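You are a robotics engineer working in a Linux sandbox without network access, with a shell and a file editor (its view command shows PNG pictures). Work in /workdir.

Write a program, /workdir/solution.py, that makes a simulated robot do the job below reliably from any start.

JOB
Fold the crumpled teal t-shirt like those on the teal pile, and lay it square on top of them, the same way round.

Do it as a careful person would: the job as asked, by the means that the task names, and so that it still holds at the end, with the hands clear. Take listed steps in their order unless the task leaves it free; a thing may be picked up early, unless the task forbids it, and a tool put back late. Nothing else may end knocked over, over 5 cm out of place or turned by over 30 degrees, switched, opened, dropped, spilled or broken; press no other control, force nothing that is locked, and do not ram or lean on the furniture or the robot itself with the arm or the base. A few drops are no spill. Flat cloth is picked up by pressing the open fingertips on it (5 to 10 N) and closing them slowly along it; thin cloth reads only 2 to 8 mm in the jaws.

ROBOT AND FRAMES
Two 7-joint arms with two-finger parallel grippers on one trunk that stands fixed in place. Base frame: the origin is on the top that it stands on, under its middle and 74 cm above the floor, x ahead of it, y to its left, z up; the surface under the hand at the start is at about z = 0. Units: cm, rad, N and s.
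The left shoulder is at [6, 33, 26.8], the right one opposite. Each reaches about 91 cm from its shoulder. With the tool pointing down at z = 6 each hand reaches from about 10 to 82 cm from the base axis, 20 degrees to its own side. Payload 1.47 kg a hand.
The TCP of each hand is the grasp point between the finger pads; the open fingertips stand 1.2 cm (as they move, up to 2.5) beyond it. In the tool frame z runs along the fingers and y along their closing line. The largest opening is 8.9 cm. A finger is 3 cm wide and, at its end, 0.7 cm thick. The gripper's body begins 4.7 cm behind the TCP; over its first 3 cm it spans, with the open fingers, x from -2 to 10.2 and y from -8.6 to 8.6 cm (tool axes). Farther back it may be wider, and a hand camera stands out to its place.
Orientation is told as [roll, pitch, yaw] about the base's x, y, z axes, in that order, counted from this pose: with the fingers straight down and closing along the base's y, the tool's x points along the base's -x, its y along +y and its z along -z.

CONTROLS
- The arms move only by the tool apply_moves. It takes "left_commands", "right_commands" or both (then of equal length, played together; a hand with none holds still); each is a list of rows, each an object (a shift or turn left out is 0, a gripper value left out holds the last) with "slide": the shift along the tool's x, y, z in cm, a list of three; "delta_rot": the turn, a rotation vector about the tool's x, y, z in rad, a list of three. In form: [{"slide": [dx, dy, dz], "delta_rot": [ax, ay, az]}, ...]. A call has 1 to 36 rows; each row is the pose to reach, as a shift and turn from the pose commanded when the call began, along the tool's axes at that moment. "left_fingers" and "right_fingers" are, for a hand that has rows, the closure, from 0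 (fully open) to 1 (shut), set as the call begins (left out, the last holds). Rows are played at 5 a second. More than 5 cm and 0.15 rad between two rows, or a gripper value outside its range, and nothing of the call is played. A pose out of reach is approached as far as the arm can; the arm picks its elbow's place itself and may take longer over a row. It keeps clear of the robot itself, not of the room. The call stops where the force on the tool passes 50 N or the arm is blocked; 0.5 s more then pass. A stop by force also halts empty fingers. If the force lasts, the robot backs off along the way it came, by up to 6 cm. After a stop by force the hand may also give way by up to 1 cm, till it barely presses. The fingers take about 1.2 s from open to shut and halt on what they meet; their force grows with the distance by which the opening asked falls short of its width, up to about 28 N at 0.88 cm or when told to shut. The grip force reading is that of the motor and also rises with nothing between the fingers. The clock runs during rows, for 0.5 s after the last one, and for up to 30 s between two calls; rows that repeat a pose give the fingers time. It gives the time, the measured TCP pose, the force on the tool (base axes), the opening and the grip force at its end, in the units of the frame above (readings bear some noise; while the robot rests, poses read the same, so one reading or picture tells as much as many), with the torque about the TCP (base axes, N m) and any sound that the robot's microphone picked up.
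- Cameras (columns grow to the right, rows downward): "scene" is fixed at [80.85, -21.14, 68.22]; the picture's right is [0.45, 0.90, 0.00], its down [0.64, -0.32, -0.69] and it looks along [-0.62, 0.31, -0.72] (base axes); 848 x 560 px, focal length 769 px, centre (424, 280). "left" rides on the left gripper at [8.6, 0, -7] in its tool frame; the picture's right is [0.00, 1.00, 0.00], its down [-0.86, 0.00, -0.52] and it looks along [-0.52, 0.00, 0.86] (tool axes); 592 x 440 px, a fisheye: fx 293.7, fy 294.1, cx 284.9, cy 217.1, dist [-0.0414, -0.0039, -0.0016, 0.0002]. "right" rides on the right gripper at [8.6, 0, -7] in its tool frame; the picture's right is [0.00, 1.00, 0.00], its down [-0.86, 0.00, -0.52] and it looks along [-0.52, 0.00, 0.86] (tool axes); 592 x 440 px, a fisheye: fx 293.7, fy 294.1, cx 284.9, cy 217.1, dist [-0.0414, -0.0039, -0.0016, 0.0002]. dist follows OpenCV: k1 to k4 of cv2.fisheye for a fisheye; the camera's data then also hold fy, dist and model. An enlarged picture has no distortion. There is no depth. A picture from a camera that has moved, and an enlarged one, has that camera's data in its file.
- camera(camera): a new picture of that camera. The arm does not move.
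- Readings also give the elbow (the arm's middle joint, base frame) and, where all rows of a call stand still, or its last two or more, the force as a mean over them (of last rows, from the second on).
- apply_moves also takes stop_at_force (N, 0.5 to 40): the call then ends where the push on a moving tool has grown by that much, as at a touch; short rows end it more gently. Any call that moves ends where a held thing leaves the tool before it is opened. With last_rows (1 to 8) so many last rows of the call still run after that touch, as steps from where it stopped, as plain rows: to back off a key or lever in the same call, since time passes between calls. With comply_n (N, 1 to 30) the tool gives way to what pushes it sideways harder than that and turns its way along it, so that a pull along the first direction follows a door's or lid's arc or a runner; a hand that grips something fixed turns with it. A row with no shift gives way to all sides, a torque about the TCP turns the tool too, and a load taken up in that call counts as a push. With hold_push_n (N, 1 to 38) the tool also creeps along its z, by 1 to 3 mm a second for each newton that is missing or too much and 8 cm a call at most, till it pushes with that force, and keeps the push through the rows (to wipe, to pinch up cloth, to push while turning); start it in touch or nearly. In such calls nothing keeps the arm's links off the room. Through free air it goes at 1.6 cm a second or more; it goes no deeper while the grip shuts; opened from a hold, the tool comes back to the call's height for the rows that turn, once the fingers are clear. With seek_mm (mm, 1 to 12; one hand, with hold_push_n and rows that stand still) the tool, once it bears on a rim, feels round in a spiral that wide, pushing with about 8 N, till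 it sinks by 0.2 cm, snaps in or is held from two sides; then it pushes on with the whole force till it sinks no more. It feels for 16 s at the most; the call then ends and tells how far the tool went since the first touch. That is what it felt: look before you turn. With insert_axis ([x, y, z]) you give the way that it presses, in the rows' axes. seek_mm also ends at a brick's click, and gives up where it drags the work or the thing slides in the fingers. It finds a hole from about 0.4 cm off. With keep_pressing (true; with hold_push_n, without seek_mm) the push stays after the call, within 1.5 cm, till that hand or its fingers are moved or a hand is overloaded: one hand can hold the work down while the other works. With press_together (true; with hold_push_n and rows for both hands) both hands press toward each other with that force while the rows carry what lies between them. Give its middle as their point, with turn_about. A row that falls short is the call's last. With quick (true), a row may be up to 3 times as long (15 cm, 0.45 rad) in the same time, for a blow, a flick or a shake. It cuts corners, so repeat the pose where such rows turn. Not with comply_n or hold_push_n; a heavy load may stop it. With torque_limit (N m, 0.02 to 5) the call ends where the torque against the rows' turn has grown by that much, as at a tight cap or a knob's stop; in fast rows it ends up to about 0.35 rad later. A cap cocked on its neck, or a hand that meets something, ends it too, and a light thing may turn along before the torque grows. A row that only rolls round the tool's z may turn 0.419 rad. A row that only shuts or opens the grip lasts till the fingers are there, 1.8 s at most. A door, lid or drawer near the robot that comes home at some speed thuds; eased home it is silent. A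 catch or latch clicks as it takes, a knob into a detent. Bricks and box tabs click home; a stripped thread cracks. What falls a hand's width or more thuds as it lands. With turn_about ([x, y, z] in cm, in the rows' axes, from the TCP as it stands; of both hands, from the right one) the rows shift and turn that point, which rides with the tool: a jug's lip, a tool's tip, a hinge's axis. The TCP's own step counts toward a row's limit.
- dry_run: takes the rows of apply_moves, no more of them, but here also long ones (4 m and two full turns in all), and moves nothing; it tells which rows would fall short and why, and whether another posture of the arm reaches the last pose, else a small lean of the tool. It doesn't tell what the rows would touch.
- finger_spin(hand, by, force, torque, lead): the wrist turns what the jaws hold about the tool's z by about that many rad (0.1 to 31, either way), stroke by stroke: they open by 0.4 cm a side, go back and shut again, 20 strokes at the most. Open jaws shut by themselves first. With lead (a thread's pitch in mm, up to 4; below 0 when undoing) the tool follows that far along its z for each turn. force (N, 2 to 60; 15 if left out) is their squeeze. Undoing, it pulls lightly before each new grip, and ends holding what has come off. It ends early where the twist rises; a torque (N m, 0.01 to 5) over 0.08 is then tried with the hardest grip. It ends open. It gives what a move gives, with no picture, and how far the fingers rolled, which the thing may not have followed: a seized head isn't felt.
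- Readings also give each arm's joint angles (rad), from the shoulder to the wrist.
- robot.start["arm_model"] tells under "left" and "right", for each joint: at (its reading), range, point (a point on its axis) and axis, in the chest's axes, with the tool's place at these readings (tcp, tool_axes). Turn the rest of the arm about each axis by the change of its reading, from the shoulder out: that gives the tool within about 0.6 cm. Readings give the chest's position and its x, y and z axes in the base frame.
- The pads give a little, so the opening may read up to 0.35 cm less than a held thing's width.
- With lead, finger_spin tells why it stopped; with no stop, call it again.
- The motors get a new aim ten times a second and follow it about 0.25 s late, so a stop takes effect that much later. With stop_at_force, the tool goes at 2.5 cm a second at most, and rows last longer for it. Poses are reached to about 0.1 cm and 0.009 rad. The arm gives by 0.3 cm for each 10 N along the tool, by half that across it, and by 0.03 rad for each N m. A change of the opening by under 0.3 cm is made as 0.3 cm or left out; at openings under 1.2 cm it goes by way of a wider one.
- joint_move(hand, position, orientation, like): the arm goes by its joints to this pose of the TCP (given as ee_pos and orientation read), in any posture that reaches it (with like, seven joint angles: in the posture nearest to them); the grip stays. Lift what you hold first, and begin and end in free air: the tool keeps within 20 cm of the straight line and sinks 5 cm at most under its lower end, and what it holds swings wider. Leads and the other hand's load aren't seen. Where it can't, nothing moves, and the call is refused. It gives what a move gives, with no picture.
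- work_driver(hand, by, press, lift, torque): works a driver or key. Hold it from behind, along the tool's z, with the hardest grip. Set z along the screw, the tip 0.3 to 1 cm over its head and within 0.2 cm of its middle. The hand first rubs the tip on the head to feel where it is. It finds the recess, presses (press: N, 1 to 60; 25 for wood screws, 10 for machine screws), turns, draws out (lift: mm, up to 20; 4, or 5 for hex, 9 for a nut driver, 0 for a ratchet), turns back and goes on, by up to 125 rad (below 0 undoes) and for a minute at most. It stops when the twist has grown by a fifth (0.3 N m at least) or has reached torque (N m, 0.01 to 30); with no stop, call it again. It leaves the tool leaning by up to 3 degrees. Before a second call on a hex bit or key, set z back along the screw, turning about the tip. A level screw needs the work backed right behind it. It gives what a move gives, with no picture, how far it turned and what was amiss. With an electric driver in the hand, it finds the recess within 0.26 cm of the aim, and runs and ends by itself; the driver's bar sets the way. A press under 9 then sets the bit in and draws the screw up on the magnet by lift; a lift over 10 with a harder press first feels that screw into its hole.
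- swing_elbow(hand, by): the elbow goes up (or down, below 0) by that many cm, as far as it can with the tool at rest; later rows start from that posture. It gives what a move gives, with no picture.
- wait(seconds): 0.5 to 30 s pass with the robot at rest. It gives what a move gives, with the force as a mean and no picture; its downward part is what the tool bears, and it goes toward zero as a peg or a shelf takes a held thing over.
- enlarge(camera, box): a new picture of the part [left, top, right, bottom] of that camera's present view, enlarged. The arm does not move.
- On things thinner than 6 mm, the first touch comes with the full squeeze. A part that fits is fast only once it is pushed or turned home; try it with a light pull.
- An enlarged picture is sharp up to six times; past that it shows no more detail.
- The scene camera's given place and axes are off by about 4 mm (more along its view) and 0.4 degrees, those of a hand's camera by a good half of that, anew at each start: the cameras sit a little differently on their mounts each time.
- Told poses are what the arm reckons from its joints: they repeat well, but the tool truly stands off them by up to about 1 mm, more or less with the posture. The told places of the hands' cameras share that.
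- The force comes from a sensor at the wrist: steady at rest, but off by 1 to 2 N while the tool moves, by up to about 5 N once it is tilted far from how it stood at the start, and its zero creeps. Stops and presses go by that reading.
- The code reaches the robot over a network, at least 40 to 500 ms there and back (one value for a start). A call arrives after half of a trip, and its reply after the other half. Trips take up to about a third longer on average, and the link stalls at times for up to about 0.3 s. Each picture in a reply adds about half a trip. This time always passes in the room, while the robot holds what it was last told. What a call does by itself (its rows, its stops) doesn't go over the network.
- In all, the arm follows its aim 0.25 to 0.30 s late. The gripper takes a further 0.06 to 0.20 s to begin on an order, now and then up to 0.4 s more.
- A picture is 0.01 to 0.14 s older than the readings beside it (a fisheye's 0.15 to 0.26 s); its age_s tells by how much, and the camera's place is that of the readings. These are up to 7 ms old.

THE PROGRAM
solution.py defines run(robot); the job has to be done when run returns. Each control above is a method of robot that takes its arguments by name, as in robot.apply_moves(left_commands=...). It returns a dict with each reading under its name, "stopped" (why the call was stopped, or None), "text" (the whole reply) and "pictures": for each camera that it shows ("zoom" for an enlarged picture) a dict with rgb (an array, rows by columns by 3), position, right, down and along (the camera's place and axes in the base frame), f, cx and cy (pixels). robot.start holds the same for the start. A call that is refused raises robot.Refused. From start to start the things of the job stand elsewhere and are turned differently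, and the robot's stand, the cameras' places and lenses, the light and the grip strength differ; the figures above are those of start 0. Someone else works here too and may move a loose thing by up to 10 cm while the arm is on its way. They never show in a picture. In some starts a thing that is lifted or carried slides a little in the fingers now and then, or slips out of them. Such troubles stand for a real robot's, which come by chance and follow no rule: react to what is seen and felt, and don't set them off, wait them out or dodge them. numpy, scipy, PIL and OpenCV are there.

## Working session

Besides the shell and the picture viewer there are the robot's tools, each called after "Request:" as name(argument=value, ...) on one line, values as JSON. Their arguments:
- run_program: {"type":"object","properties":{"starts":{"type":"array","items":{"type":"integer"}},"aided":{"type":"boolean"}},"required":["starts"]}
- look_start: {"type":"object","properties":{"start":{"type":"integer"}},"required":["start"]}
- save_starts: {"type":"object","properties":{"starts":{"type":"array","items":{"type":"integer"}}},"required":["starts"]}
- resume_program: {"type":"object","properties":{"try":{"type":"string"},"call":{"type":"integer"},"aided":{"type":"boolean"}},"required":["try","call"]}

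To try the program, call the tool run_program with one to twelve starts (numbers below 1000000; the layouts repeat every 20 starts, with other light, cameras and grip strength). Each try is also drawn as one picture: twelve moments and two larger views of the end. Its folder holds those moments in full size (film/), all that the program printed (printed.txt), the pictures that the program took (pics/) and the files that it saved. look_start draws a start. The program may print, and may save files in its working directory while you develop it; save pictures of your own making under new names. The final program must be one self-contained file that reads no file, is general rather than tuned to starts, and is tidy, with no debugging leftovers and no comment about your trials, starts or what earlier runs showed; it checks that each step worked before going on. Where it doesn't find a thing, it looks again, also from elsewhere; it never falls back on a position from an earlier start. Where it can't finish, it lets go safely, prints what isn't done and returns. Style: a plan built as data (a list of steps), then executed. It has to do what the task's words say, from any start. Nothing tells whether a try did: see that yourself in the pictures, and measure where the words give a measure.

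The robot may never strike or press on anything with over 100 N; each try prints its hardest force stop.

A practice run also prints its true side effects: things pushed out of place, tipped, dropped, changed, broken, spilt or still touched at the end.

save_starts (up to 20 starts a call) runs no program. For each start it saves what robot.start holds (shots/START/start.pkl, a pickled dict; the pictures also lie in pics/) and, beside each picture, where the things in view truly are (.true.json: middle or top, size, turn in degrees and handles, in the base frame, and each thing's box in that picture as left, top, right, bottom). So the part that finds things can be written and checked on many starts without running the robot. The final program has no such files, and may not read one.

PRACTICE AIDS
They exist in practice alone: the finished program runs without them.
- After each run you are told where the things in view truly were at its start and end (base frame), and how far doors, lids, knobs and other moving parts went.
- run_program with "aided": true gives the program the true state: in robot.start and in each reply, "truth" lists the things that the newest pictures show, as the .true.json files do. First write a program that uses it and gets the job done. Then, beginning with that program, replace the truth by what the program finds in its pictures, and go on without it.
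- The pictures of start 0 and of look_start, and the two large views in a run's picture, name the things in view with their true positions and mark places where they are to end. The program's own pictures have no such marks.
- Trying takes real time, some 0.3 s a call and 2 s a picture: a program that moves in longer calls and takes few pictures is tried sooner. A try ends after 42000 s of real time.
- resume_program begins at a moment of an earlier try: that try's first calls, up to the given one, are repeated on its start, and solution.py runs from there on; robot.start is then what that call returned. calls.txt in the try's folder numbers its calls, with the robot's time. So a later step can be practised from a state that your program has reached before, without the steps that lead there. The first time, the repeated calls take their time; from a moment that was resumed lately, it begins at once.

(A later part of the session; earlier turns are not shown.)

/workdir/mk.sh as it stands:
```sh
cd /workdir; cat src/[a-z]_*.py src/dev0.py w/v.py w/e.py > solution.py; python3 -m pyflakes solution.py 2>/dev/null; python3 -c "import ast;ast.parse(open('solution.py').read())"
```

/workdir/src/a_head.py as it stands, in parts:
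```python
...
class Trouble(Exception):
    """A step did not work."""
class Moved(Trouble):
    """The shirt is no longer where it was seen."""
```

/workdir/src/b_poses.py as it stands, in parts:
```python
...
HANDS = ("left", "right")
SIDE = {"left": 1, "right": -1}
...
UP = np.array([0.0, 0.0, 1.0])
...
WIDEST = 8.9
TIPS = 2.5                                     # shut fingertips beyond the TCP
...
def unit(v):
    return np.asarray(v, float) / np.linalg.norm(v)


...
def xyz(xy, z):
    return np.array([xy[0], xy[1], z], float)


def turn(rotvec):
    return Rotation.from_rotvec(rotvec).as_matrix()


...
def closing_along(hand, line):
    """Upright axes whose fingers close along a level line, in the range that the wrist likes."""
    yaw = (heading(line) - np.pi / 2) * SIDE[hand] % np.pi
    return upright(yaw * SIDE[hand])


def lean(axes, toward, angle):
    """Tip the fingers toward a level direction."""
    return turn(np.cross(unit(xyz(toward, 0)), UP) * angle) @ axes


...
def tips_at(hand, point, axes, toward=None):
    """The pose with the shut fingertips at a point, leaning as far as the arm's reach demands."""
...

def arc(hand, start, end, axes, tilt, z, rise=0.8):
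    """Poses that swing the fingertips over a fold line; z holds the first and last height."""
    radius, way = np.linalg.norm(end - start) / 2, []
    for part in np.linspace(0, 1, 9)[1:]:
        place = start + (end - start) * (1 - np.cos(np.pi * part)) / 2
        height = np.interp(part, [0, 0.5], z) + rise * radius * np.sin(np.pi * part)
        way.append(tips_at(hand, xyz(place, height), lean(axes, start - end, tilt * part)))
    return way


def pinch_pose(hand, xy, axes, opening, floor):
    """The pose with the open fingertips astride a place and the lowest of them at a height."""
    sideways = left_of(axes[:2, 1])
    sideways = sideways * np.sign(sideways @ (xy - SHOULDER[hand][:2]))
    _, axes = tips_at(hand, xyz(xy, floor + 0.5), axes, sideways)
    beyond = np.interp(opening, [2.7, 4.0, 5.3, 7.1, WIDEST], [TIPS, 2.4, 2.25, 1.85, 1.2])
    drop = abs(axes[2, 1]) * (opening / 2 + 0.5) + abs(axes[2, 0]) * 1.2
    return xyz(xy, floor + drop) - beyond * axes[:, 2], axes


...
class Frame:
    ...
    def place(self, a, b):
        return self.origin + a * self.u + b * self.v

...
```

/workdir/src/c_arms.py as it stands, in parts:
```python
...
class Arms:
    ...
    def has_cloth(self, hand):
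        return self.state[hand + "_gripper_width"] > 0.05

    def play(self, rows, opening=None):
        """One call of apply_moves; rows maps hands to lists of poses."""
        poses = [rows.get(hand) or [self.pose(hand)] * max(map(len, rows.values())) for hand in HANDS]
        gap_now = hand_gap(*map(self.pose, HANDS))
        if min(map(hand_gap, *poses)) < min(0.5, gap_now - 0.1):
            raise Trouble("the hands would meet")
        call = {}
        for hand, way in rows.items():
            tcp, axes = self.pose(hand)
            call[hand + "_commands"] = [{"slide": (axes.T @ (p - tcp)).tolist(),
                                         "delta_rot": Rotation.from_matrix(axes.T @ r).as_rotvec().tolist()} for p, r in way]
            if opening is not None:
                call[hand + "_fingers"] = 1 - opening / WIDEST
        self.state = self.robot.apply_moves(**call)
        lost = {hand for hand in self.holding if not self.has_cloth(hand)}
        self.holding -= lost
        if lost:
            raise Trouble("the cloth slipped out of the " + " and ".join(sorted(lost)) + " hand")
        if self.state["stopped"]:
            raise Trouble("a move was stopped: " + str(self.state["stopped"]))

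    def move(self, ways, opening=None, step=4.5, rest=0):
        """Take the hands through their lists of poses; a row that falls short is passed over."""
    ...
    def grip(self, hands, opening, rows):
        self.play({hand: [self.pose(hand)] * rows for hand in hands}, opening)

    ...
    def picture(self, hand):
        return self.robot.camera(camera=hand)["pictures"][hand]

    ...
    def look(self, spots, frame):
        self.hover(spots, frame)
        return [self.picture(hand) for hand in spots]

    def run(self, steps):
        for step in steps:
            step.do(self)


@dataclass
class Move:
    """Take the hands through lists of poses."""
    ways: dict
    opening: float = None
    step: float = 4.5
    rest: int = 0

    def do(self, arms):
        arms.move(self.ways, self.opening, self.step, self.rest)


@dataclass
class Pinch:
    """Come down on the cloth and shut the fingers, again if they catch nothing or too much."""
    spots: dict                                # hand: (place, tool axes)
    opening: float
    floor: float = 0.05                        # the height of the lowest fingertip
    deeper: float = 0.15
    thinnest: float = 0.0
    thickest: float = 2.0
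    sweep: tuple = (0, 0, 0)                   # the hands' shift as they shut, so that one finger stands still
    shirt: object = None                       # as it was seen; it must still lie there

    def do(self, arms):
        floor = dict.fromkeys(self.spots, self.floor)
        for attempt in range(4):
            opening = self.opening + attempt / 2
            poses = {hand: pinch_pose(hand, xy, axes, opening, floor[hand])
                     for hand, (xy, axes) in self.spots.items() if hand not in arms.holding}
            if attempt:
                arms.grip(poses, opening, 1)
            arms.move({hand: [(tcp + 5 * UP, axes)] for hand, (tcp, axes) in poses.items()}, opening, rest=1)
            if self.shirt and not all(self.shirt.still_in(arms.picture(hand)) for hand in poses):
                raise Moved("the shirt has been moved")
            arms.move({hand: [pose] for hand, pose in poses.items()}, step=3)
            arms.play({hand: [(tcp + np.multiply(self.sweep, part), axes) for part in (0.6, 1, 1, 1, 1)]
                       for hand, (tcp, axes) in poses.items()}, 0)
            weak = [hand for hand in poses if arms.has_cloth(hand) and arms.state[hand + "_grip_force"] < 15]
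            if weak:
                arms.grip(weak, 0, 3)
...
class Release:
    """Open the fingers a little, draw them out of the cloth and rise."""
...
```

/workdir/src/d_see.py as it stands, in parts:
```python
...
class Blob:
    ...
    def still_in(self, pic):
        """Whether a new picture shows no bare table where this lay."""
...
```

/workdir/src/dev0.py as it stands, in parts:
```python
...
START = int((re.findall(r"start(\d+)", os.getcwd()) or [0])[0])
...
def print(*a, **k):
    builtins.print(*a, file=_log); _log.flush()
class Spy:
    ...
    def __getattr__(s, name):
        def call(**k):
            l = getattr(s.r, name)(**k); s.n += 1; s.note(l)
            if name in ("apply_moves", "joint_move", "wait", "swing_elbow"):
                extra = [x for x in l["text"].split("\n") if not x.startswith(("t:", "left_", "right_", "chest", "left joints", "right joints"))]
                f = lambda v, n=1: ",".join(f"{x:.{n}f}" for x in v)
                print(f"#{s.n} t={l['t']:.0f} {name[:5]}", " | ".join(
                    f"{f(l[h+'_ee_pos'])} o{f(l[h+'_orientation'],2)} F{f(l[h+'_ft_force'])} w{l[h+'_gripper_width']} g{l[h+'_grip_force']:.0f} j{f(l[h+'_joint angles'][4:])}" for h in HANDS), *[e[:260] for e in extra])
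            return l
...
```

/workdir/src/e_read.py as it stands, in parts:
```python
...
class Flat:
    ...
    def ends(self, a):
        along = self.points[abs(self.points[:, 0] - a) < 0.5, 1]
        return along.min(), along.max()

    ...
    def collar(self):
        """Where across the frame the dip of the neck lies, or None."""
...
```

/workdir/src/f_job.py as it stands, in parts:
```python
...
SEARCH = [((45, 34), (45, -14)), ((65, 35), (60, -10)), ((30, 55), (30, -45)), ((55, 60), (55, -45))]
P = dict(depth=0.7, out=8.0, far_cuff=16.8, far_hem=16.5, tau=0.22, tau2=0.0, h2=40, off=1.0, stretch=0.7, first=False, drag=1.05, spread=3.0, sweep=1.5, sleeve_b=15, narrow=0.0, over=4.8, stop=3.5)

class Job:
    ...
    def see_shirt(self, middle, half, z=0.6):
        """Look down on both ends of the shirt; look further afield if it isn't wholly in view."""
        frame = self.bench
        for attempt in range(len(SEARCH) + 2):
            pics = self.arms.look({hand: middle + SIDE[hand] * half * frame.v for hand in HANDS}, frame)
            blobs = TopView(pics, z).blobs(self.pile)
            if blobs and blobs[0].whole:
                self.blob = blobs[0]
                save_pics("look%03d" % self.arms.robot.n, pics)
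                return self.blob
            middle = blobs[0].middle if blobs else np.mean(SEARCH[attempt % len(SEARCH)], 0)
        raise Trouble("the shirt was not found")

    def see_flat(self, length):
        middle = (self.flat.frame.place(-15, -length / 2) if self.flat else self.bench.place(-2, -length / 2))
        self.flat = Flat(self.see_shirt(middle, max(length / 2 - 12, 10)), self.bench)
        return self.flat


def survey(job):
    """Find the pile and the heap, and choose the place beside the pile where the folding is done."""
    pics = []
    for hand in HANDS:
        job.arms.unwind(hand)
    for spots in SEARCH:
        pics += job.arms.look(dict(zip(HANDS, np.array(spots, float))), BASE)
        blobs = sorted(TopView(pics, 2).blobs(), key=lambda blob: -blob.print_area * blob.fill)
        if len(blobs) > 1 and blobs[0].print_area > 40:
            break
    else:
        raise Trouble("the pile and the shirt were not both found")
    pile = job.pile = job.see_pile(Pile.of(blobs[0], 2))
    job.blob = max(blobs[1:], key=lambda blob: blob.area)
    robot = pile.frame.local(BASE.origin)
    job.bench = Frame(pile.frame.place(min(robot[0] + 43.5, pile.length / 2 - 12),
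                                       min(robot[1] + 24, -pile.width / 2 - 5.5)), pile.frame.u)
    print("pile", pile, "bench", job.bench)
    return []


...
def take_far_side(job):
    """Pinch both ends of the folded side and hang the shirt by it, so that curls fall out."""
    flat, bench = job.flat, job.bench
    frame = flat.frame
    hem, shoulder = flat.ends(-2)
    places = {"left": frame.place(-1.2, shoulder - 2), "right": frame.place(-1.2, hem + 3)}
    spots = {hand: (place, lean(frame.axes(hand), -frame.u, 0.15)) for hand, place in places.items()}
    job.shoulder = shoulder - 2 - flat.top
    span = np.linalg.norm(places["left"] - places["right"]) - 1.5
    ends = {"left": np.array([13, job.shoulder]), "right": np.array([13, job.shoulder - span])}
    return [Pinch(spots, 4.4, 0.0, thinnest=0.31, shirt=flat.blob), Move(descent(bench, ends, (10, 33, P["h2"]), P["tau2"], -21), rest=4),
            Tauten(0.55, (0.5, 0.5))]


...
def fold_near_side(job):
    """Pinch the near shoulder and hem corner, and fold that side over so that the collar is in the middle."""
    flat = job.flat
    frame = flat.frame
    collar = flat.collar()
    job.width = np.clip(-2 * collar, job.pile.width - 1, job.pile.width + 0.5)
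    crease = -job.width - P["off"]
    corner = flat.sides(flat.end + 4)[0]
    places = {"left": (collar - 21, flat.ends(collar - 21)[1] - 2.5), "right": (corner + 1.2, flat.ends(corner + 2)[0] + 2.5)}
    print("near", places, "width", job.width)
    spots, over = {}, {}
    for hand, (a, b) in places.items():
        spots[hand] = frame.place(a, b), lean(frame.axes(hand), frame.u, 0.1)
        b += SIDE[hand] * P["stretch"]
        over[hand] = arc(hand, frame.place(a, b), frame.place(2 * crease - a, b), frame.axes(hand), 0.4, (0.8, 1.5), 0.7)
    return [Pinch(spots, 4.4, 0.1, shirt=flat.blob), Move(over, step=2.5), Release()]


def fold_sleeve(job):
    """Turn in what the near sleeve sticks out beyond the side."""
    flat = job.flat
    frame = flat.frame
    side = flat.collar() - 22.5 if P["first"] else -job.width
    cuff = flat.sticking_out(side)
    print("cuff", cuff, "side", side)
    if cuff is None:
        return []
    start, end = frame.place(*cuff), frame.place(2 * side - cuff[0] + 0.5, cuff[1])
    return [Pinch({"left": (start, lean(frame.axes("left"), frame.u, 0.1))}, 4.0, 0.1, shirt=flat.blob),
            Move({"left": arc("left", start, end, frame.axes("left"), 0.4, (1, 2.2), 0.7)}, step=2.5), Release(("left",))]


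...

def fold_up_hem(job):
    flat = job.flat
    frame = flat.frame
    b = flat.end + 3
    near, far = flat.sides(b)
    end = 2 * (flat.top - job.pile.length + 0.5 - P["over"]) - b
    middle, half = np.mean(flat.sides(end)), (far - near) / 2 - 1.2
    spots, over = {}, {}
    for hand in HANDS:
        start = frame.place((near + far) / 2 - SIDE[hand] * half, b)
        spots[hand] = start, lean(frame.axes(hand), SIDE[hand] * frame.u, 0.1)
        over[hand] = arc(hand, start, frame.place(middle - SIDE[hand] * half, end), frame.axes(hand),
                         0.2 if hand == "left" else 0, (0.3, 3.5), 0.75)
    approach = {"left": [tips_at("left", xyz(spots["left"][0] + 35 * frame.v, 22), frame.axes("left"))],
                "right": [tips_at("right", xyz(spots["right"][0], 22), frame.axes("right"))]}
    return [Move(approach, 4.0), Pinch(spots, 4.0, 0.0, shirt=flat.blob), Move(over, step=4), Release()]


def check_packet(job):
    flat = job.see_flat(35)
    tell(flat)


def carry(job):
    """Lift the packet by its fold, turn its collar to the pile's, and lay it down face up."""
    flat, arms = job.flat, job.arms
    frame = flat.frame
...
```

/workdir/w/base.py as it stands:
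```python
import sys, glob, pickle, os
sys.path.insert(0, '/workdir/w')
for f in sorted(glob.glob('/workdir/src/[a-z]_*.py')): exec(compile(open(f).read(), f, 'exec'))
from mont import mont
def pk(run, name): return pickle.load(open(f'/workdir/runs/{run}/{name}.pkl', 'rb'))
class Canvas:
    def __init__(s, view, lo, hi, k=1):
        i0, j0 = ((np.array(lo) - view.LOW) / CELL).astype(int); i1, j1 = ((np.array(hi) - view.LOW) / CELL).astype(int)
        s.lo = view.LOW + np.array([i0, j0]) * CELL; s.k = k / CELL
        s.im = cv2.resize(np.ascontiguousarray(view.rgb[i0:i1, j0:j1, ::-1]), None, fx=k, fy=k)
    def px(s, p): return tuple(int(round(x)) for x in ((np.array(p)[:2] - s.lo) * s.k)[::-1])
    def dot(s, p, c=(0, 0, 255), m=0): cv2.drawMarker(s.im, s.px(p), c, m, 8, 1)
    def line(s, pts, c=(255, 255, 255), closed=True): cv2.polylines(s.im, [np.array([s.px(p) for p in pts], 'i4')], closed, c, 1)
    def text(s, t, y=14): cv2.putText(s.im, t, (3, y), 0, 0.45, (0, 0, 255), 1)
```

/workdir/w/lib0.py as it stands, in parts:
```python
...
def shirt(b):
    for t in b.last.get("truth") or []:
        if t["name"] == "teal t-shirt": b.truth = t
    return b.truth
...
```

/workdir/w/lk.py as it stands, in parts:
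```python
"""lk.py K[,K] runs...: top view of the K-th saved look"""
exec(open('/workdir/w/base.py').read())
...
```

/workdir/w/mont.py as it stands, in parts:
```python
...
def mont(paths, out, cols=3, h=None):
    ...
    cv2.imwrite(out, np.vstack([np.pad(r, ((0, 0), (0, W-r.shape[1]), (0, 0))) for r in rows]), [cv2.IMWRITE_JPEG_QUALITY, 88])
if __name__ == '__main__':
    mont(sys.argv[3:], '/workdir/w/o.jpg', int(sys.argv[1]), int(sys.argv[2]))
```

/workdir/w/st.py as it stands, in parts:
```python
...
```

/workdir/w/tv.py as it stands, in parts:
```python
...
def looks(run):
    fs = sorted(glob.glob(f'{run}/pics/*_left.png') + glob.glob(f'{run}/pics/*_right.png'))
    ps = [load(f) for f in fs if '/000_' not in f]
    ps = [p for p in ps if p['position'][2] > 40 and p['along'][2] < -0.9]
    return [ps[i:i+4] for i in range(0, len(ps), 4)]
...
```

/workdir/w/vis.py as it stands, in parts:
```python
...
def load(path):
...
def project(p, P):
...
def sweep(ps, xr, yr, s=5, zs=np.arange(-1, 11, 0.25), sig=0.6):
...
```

```bash
cd /workdir; cat > w/pv.py <<'E'
"""pv.py [h] runs... : the pile at the end, top view (and heights), with the true pile's box"""
import sys, glob, os, re, numpy as np, cv2
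sys.path.insert(0,'/workdir/w')
from vis import load, grid, save, sweep
import vis
from mont import mont
LAY={1:(42,35),4:(47,50),7:(47,35),8:(42,50),16:(42,50),11:(42,45),12:(37,45),18:(47,50)}
def pile_view(run, heights):
    c=LAY.get(int(run.split('start')[1])%20,(47,45))
    ps = [load(f) for f in sorted(glob.glob(f'{run}/pics/*_left.png'))[-2:]]
    xr, yr, s = (c[0]-24, c[0]+24), (c[1]-20, c[1]+20), 8
    z, q, X, Y = sweep(ps, xr, yr, s=4, zs=np.arange(-1, 12, 0.2), sig=0.8)
    z = cv2.medianBlur(z.astype('f4'), 5); z = cv2.resize(z, None, fx=2, fy=2)
    X, Y = np.meshgrid(np.arange(xr[0], xr[1], 1/s), np.arange(yr[0], yr[1], 1/s), indexing='ij')
    u, v = vis.project(ps[0], np.stack([X, Y, 0*z+5.5], -1)); im = cv2.remap(ps[0]['rgb'], u.astype('f4'), v.astype('f4'), cv2.INTER_CUBIC)
    im = np.clip(im*(np.array([65,145,130])/np.median(im[120:260,100:220].reshape(-1,3),0)),0,255).astype('u1')
    hm = cv2.applyColorMap(np.clip(z/10*255, 0, 255).astype('u1'), cv2.COLORMAP_TURBO)
    box = np.array([[-17.5,-13.9],[17.5,-13.9],[17.5,13.9],[-17.5,13.9]]); a=np.radians(1); box = box@np.array([[np.cos(a),np.sin(a)],[-np.sin(a),np.cos(a)]])
    pts = ((box + [24,20])*s)[:, ::-1].astype('i4')
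    im = np.ascontiguousarray(im[..., ::-1])
    for i in (im, hm): cv2.polylines(i, [pts], True, (255,255,255), 1)
    cv2.putText(im, os.path.basename(run), (4, 14), 0, 0.5, (0, 0, 255), 1)
    return np.hstack([im, hm]) if heights else im
if __name__ == '__main__':
    h=sys.argv[1]=='h'
    mont([pile_view(r,h) for r in sys.argv[1+h:]], '/workdir/w/o.jpg', 3 if h else 6, 340)
E
python3 w/pv.py h runs/021_start{63,64,68,69,71,74,75,78}
```

```text
(no output)
```

View /workdir/w/o.jpg

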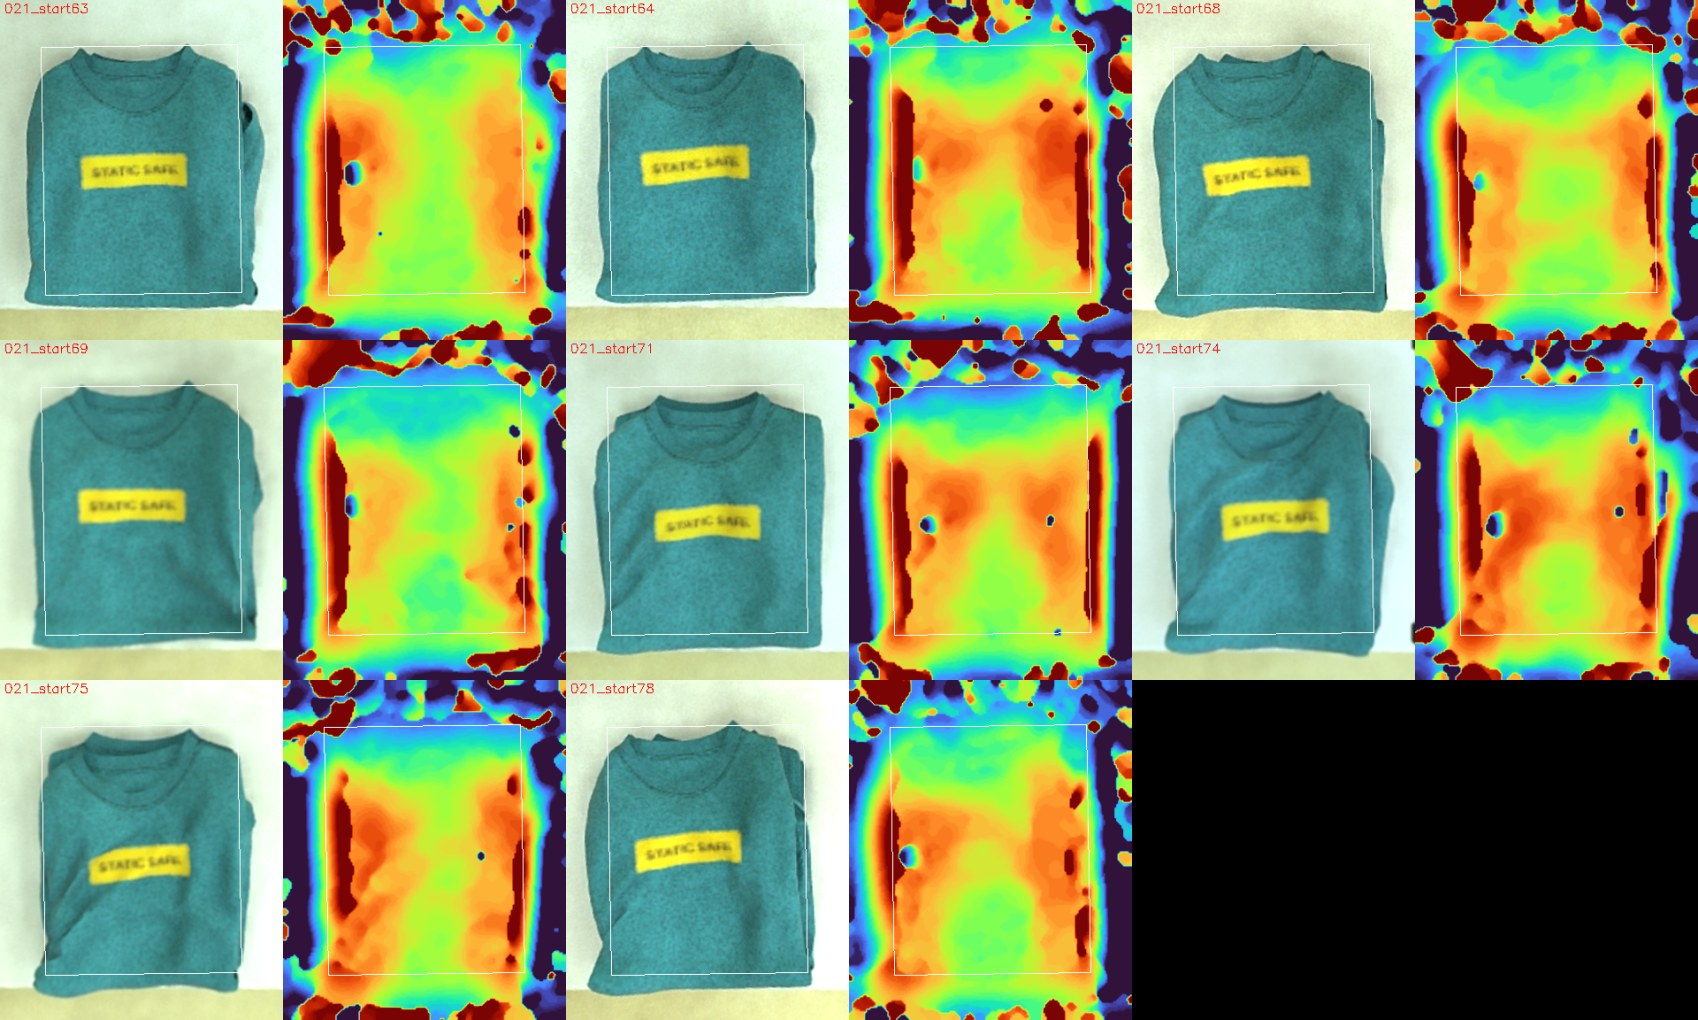

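```bash
cd /workdir; head -3 runs/021_start73/calls.txt | cut -c1-200; python3 w/st.py take_far_side all runs/021_start72 | cut -c1-900; python3 - <<'E'
import glob,re
for r in sorted(glob.glob('runs/021_*')):
    t=open(r+'/log.txt').read()
    out=[]
    for l in t.split('\n'):
        if l.startswith('flat'):
            c=re.search(r'collar (\S+)',l).group(1)[:5]; s=eval(l.split('sides ')[1]); L=re.search(r'len (\S+)',l).group(1)
            out.append((c,L,[round(b-a,1) for a,b in s]))
    w=re.search(r'near .* width (\S{4})',t)
    print(r[-2:],'c',[o[0] for o in out[:3]],'W',w and w.group(1),*[(o[1],o[2]) for o in out[3:]])
E
python3 w/st.py take_far_side 2 runs/021_* | cut -c1-80
```

```text
1 2.5 s joint_move
2 5.0 s joint_move
3 7.6 s apply_moves
72 17 (58,21,7.6) F-0 w4.44 g0 (58,-37,7.6) F0 w4.4 g0 / (58,21,2.8) F0 w4.44 g0 (59,-38,2.8) F2 w4.44 g0 / (58,21,2.9) F3 w0.36 g28 (59,-37,3.0) F4 w0.24 g28 / (58,21,2.9) F3 w0.36 g28 (58,-37,2.7) F0 w4.92 g0 / (58,21,2.9) F3 w0.36 g28 (58,-37,7.6) F0 w4.92 g0 / (58,21,2.9) F3 w0.36 g27 (59,-37,2.6) F2 w4.96 g0 / (58,21,2.9) F2 w0.36 g28 (59,-38,2.9) F9 w0.24 g28 / (58,21,2.9) F3 w0.36 g28 (59,-38,3.0) F0 w5.44 g0 / (58,21,2.9) F3 w0.36 g28 (58,-37,6.9) F-0 w5.44 g0 / (58,21,2.9) F3 w0.36 g27 (59,-37,2.5) F4 w5.48 g1 / (58,21,2.9) F3 w0.36 g28 (59,-37,3.0) F13 w0.36 g11 / (58,21,2.9) F2 w0.36 g28 (59,-37,3.0) F12 w0.36 g11 / (22,20,41.3) F-1 w0.36 g28 (22,-37,41.0) F-0 w0.28 g9 / (22,20,41.3) F-1 w0.36 g28 (22,-37,41.1) F0 w0.28 g9 / (22,21,41.2) F-0 w0.36 g28 (22,-38,41.0) F-0 w0.28 g9 / (22,22,41.3) F-1 w0.36 g28 (22,-38,41.0) F-0 w0.28 g9 / (22,22,41.2) F-0 w0.36 g28 (22,-39,41.0) F
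63 c ['-16.5', '-15.9', '-16.2'] W 28.9 ('67.6', [30.2, 30.2, 30.4, 31.4, 30.5, 30.4, 30.2]) ('34.1', [30.2, 33.4, 33.0, 32.4])
64 c ['-14.5', '-13.7', '-13.7'] W 27.5 ('67.3', [28.6, 29.0, 28.6, 28.6, 28.4, 28.0, 27.6]) ('33.7', [28.6, 30.8, 32.0, 30.6])
66 c ['-12.6'] W None
68 c ['-15.4', '-13.4', '-14.1'] W 27.0 ('66.8', [28.4, 27.2, 28.2, 29.4, 30.0, 30.2, 29.2]) ('34.1', [28.4, 31.8, 32.0, 33.1])
69 c ['-14.4', '-13.9', '-14.0'] W 27.8 ('66.7', [29.6, 29.4, 29.7, 30.2, 30.0, 30.0, 30.2]) ('34.0', [29.2, 32.3, 32.3, 31.9])
71 c ['-16.3', '-16.1', '-15.8'] W 28.4 ('67.7', [30.2, 30.4, 30.2, 30.8, 30.6, 30.6, 31.0]) ('34.3', [30.4, 32.0, 31.6, 31.7])
72 c ['-15.1', '-13.8', '-14.1'] W 27.6 ('66.6', [28.8, 28.8, 30.0, 30.6, 34.3, 37.2, 36.2]) ('34.9', [29.0, 34.7, 37.0, 34.2])
73 c ['-14.9', '-13.9', '-13.8'] W 27.9 ('67.8', [30.0, 29.2, 29.2, 29.6, 30.2, 29.6, 29.0])
74 c ['-14.5', '-14.0', '-14.2'] W 28.1 ('66.6', [28.6, 28.1, 28.6, 28.2, 28.0, 27.8, 27.4]) ('33.8', [29.0, 29.8, 30.2, 27.2])
75 c ['-14.4', '-13.3', '-14.1'] W 27.1 ('67.2', [27.4, 27.6, 27.8, 28.5, 29.0, 28.8, 29.1]) ('33.3', [27.3, 31.8, 30.7, 30.1])
76 c ['-14.8', '-14.6', '-15.0'] W 28.6
78 c ['-15.4', '-14.7', '-15.0'] W 28.6 ('66.6', [28.4, 29.2, 31.0, 30.6, 30.4, 30.4, 30.4]) ('34.4', [28.6, 32.7, 32.9, 31.6])
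63 7 (58,20,2.8) F2 w0.37 g28 (58,-38,2.8) F3 w0.44 g28
64 8 (58,21,2.9) F3 w0.36 g24 (58,-38,3.0) F4 w0.4 g24
66 8 (57,22,2.8) F2 w0.35 g22 (59,-36,2.9) F3 w0.45 g22
68 7 (58,20,2.8) F3 w0.4 g27 (58,-38,3.0) F4 w0.48 g27
69 8 (58,21,2.8) F1 w0.36 g28 (58,-38,3.0) F5 w0.41 g28
71 8 (58,20,2.7) F3 w0.36 g21 (58,-38,2.9) F3 w0.56 g21
72 17 (58,21,2.9) F3 w0.36 g28 (59,-37,3.0) F4 w0.24 g28
73 17 (57,21,2.8) F3 w0.45 g28 (58,-38,2.9) F6 w0.24 g28
74 9 (58,20,2.8) F2 w0.37 g25 (59,-38,2.9) F4 w0.31 g25
75 10 (58,20,2.7) F2 w0.35 g28 (59,-37,2.9) F3 w0.43 g28
76 9 (58,20,2.9) F2 w0.41 g28 (58,-39,3.0) F6 w0.41 g28
78 8 (59,20,2.9) F3 w0.4 g28 (58,-37,2.9) F5 w0.5 g20
```

```bash
cd /workdir; python3 w/lk.py 1 runs/021_start{63,64,66,68,69,71,72,73,74,75,76,78}; grep -h '^#11[0-6]' runs/021_start7{3,4}/log.txt | cut -c1-170
```

```text
#110 t=174 apply 29.4,-40.6,7.7 o-0.10,0.30,1.57 F0.4,0.7,0.4 w3.97 g0 j1.1,1.1,-0.7 | 56.5,-41.4,7.7 o-0.10,-0.00,-1.58 F0.0,-0.3,0.2 w4.0 g0 j0.3,0.9,-1.9
#113 t=176 apply 29.4,-40.7,3.0 o-0.10,0.30,1.57 F0.4,0.2,1.7 w3.97 g0 j1.2,1.0,-0.7 | 56.5,-41.5,2.7 o-0.10,-0.00,-1.57 F-0.7,-0.6,3.9 w4.0 g0 j0.4,0.8,-2.0
#114 t=178 apply 29.7,-40.6,3.2 o-0.11,0.30,1.57 F3.0,0.8,5.8 w0.32 g28 j1.2,1.0,-0.7 | 56.5,-41.4,2.9 o-0.10,0.00,-1.57 F-1.1,0.1,7.5 w0.4 g28 j0.4,0.8,-2.0
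#115 t=181 apply 29.4,-26.1,21.8 o0.00,0.08,1.57 F1.7,0.5,-0.7 w0.32 g28 j0.9,1.4,-0.8 | 56.1,-25.9,22.3 o-0.01,0.00,-1.57 F-1.6,-0.1,0.2 w0.4 g28 j0.1,1.1,-1.5 left hand
#116 t=183 apply 29.5,-25.9,22.0 o-0.00,0.08,1.57 F2.2,0.7,-0.1 w0.32 g28 j0.9,1.4,-0.8 | 56.2,-22.7,23.3 o0.00,0.00,-1.58 F-2.4,-0.3,-0.4 w0.4 g28 j-0.1,1.1,-1.3 left ha
#111 t=163 apply 52.7,54.3,38.0 o-0.00,0.35,1.57 F-0.5,0.0,-0.1 w8.87 g0 j0.7,1.9,-2.3 | 58.4,-26.3,38.0 o0.01,0.35,-1.57 F-0.2,-0.8,-0.2 w8.83 g0 j0.4,1.6,-1.7
#113 t=167 apply 30.5,7.4,26.4 o-0.00,0.00,2.37 F0.0,0.1,0.0 w5.49 g0 j0.0,1.2,0.0 | 55.9,-9.3,26.4 o-0.00,0.00,-0.01 F0.3,-0.8,0.3 w5.42 g0 j0.1,1.3,-2.7
#114 t=170 apply 30.5,-8.2,8.1 o-0.25,-0.00,3.14 F0.1,0.2,0.1 w5.49 g0 j-0.3,1.0,1.2 | 55.9,-10.1,8.1 o0.25,0.01,-0.00 F0.0,-0.8,0.4 w5.42 g0 j0.4,0.7,-3.1
```

View /workdir/w/o.jpg

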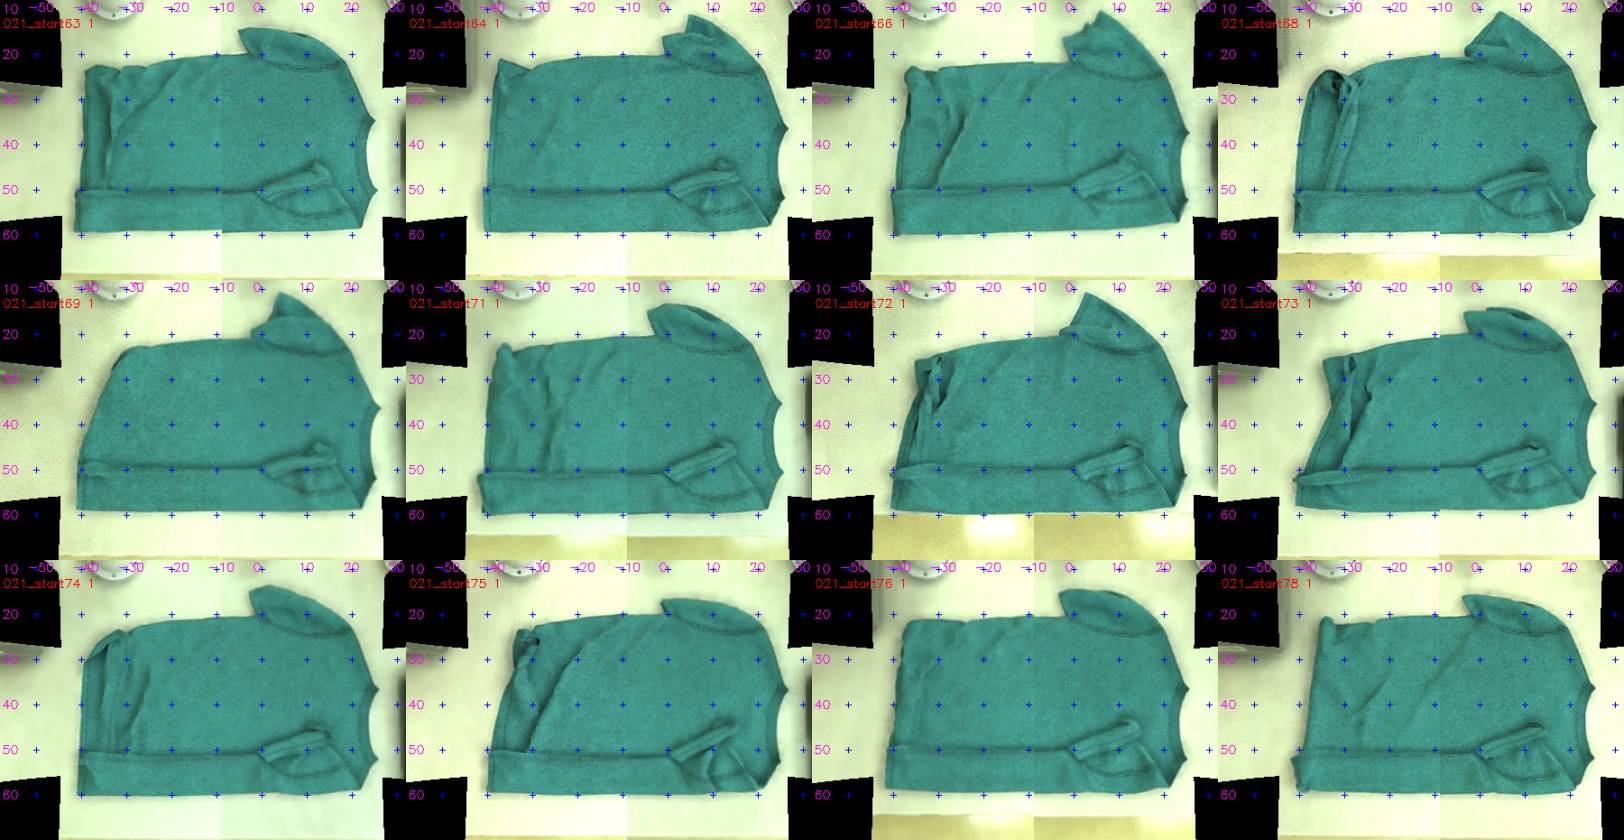

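```bash
cd /workdir; python3 w/st.py hang 0 runs/021_* runs/020_start4{8,9} | cut -c1-80 | awk '{print $1,$5,$9}' | tr '\n' ';'; echo; for r in runs/021_start{63,64,68,69,71,74,75,78}; do grep TRUTH $r/log.txt | sed -E 's/.*top ([0-9.]+).*/\1/' | tail -5 | tr '\n' ' '; echo; done
python3 - <<'E'
s=open('src/b_poses.py').read()
s=s.replace('''def arc(hand, start, end, axes, tilt, z, rise=0.8):
    """Poses that swing the fingertips over a fold line; z holds the first and last height."""''','''def arc(hand, start, end, axes, tilt, z, rise=0.8, spin=0.0):
    """Poses that swing the fingertips over a fold line; z holds the first and last height."""''')
s=s.replace('''lean(axes, start - end, tilt * part)))''','''lean(turn(UP * spin * min(1, 2 * part)) @ axes, start - end, tilt * part ** 0.5)))''')
s=s.replace('''def pinch_pose(''','''def tips_beyond(opening):
    return np.interp(opening, [2.7, 4.0, 5.3, 7.1, WIDEST], [TIPS, 2.4, 2.25, 1.85, 1.2])


def pinch_pose(''')
s=s.replace('''    beyond = np.interp(opening, [2.7, 4.0, 5.3, 7.1, WIDEST], [TIPS, 2.4, 2.25, 1.85, 1.2])\n''','')
s=s.replace("- beyond * axes[:, 2], axes","- tips_beyond(opening) * axes[:, 2], axes")
open('src/b_poses.py','w').write(s)

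s=open('src/c_arms.py').read()
s=s.replace('''    def play(self, rows, opening=None):''','''    def play(self, rows, opening=None, **call):''')
s=s.replace('''        call = {}\n''','')
a=s.index('@dataclass\nclass Pinch'); b=s.index('@dataclass\nclass Tauten')
s=s[:a]+'''@dataclass
class Pinch:
    """Come down on the cloth and shut the fingers, again if they catch too little or too much."""
    spots: dict                                # hand: (place, tool axes)
    opening: float
    floor: float = 0.05                        # the height of the lowest fingertip
    deeper: float = 0.15
    thinnest: float = 0.0
    thickest: float = 2.0
    inward: tuple = (0, 0)                     # the way to more cloth
    sweep: dict = None                         # the hands' shift as they shut, so that one finger stands still
    shirt: object = None                       # as it was seen; it must still lie there

    def do(self, arms):
        floor, further = dict.fromkeys(self.spots, self.floor), 0
        for attempt in range(4):
            opening = self.opening + 2 * further
            poses = {hand: pinch_pose(hand, xy + np.multiply(self.inward, further), axes, opening, floor[hand])
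                     for hand, (xy, axes) in self.spots.items() if hand not in arms.holding}
            if attempt:
                arms.grip(poses, 4, 1)
            arms.move({hand: [(tcp + 5 * UP, axes)] for hand, (tcp, axes) in poses.items()}, opening, rest=1)
            if self.shirt and not all(self.shirt.still_in(arms.picture(hand)) for hand in poses):
                raise Moved("the shirt has been moved")
            arms.play({hand: [(tcp + rise * UP, axes) for rise in (2.5, 0)] for hand, (tcp, axes) in poses.items()}, stop_at_force=20)
            rise = max(0, tips_beyond(4.4) - tips_beyond(opening))
            arms.play({hand: [(tcp + xyz(self.sweep[hand] * part if self.sweep else (0, 0), rise), axes) for part in (0.6, 1, 1, 1, 1)]
                       for hand, (tcp, axes) in poses.items()}, 0)
            weak = [hand for hand in poses if arms.has_cloth(hand) and arms.state[hand + "_grip_force"] < 15]
            if weak:
                arms.grip(weak, 0, 3)
            for hand in poses:
                width = arms.state[hand + "_gripper_width"]
                if not arms.has_cloth(hand):
                    floor[hand] -= self.deeper
                elif self.thinnest < width < self.thickest or attempt == 3:
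                    arms.holding.add(hand)
                elif width >= self.thickest:
                    floor[hand] += 0.7 * self.deeper
            if arms.holding >= set(self.spots):
                return
            further = min(further + (1 if self.thinnest else 0.25), 2)
        raise Trouble("the fingers did not catch the cloth")


'''+s[b:]
open('src/c_arms.py','w').write(s)

s=open('src/f_job.py').read()
s=s.replace("far_cuff=16.8, far_hem=16.5,","far_cuff=16.3, far_hem=16.0,").replace("off=1.0,","off=dict(left=-0.7, right=-1.4), flip=3.5, corner=True, tuck=0.7,")
s=s.replace("min(robot[1] + 24, -pile.width / 2 - 5.5)","min(robot[1] + 32, -pile.width / 2 - 5.5)")
s=s.replace('''        frame = self.bench
        for attempt in range(len(SEARCH) + 2):
            pics = self.arms.look({hand: middle + SIDE[hand] * half * frame.v for hand in HANDS}, frame)
''','''        frame, pics = self.bench, []
        for attempt in range(len(SEARCH) + 2):
            pics += self.arms.look({hand: middle + SIDE[hand] * (half + 5 * (attempt % 3)) * frame.v for hand in HANDS}, frame)
''')
s=s.replace("max(length / 2 - 12, 10)","max(length / 2 - 10, 10)")
s=s.replace("thinnest=0.31, shirt","thinnest=0.3, inward=-frame.u, shirt")
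s=s.replace('''    crease = -job.width - P["off"]\n''','')
s=s.replace('''frame.place(2 * crease - a, b), frame.axes(hand), 0.4, (0.8, 1.5), 0.7)''','''frame.place(-2 * (job.width + P["off"][hand]) - a, b), frame.axes(hand), 0.4, (0.8, 1.5), 0.7)''')
s=s.replace("np.clip(-2 * collar, job.pile.width - 1, job.pile.width + 0.5)","np.clip(-2 * collar, job.pile.width - 0.8, job.pile.width + 0.7)")
s=s.replace('''    side = flat.collar() - 22.5 if P["first"] else -job.width
''','''    side = -job.width
''')
s=s.replace('''frame.place(2 * side - cuff[0] + 0.5, cuff[1])''','''frame.place(flat.collar() + P["flip"], flat.top - 17)''')
s=s.replace('''0.4, (1, 2.2), 0.7)}, step=2.5)''','''0.4, (1, 2.5), 0.6)}, step=3)''')
a=s.index('def fold_up_hem'); b=s.index('def check_packet')
s=s[:a]+'''def fold_up_hem(job):
    flat = job.flat
    frame = flat.frame
    sides = dict(zip(HANDS, flat.sides(flat.end + 3)))
    spots, over, sweep = {}, {}, {}
    for hand, side in sides.items():
        inward = SIDE[hand] * frame.u
        hem = flat.ends(side + 2 * SIDE[hand])[0]
        if P["corner"]:
            a, b, inward = side + 1.3 * SIDE[hand], hem + 1.3, unit(inward + frame.v)
            axes, spin = closing_along(hand, inward), SIDE[hand] * np.pi / 4
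        else:
            a, b = side + 0.8 * SIDE[hand], hem + 1.5
            axes, spin = frame.axes(hand), 0
        sweep[hand] = inward * (0.0 if P["corner"] else 1.0)
        start = frame.place(a, b)
        spots[hand] = start, lean(axes, inward, 0.1)
        end = 2 * (flat.top - job.pile.length + 0.5 - P["over"]) - b
        middle, half = np.mean(flat.sides(end)), abs(sides["left"] - sides["right"]) / 2 - 1.5 - P["tuck"]
        over[hand] = arc(hand, start + sweep[hand], frame.place(middle - SIDE[hand] * half, end), axes, 0.55 if hand == "left" else 0, (0.3, 3.5), 0.75, spin)
    approach = {"left": [tips_at("left", xyz(spots["left"][0] + 35 * frame.v, 22), frame.axes("left"))],
                "right": [tips_at("right", xyz(spots["right"][0], 22), frame.axes("right"))]}
    return [Move(approach, 4.4), Pinch(spots, 4.4, 0.0, sweep=sweep, shirt=flat.blob), Move(over, step=4), Release()]


'''+s[b:]
s=s.replace("over=4.8","over=4.0")
open('src/f_job.py','w').write(s)
s=open('src/dev0.py').read()
s=s.replace('''j{f(l[h+'_joint angles'][4:])}"''','''j{f(l[h+'_joint angles'][4:])} e{f(l[h+'_elbow'],0)}"''')
open('src/dev0.py','w').write(s)
E
cat > w/v.py <<'E'
def vary():
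    P["corner"] = START % 2 == 0
    P["flip"] = [2, 4.5][START // 2 % 2]
    print("P", P)
E
sh mk.sh
```

```text
63 w0.21 w0.23;64 w0.23 w0.23;66 w0.26 w0.26;68 w0.24 w0.24;69 w0.24 w0.29;71 w0.2 w0.24;72 w0.2 w0.32;73 w0.19 w0.32;74 w0.19 w0.25;75 w0.2 w0.23;76 w0.19 w0.24;78 w0.22 w0.25;48 w0.24 w0.24;49 w0.23 w0.4;
3.5 4.0 4.0 6.1 8.4 
3.1 3.3 3.2 6.2 8.6 
3.1 4.3 4.8 6.9 8.3 
3.1 3.4 3.4 5.8 8.5 
3.2 3.4 4.4 6.0 8.6 
3.9 3.5 5.2 6.9 9.3 
2.9 3.2 4.4 6.5 8.7 
3.1 3.3 5.4 6.0 8.5 
```

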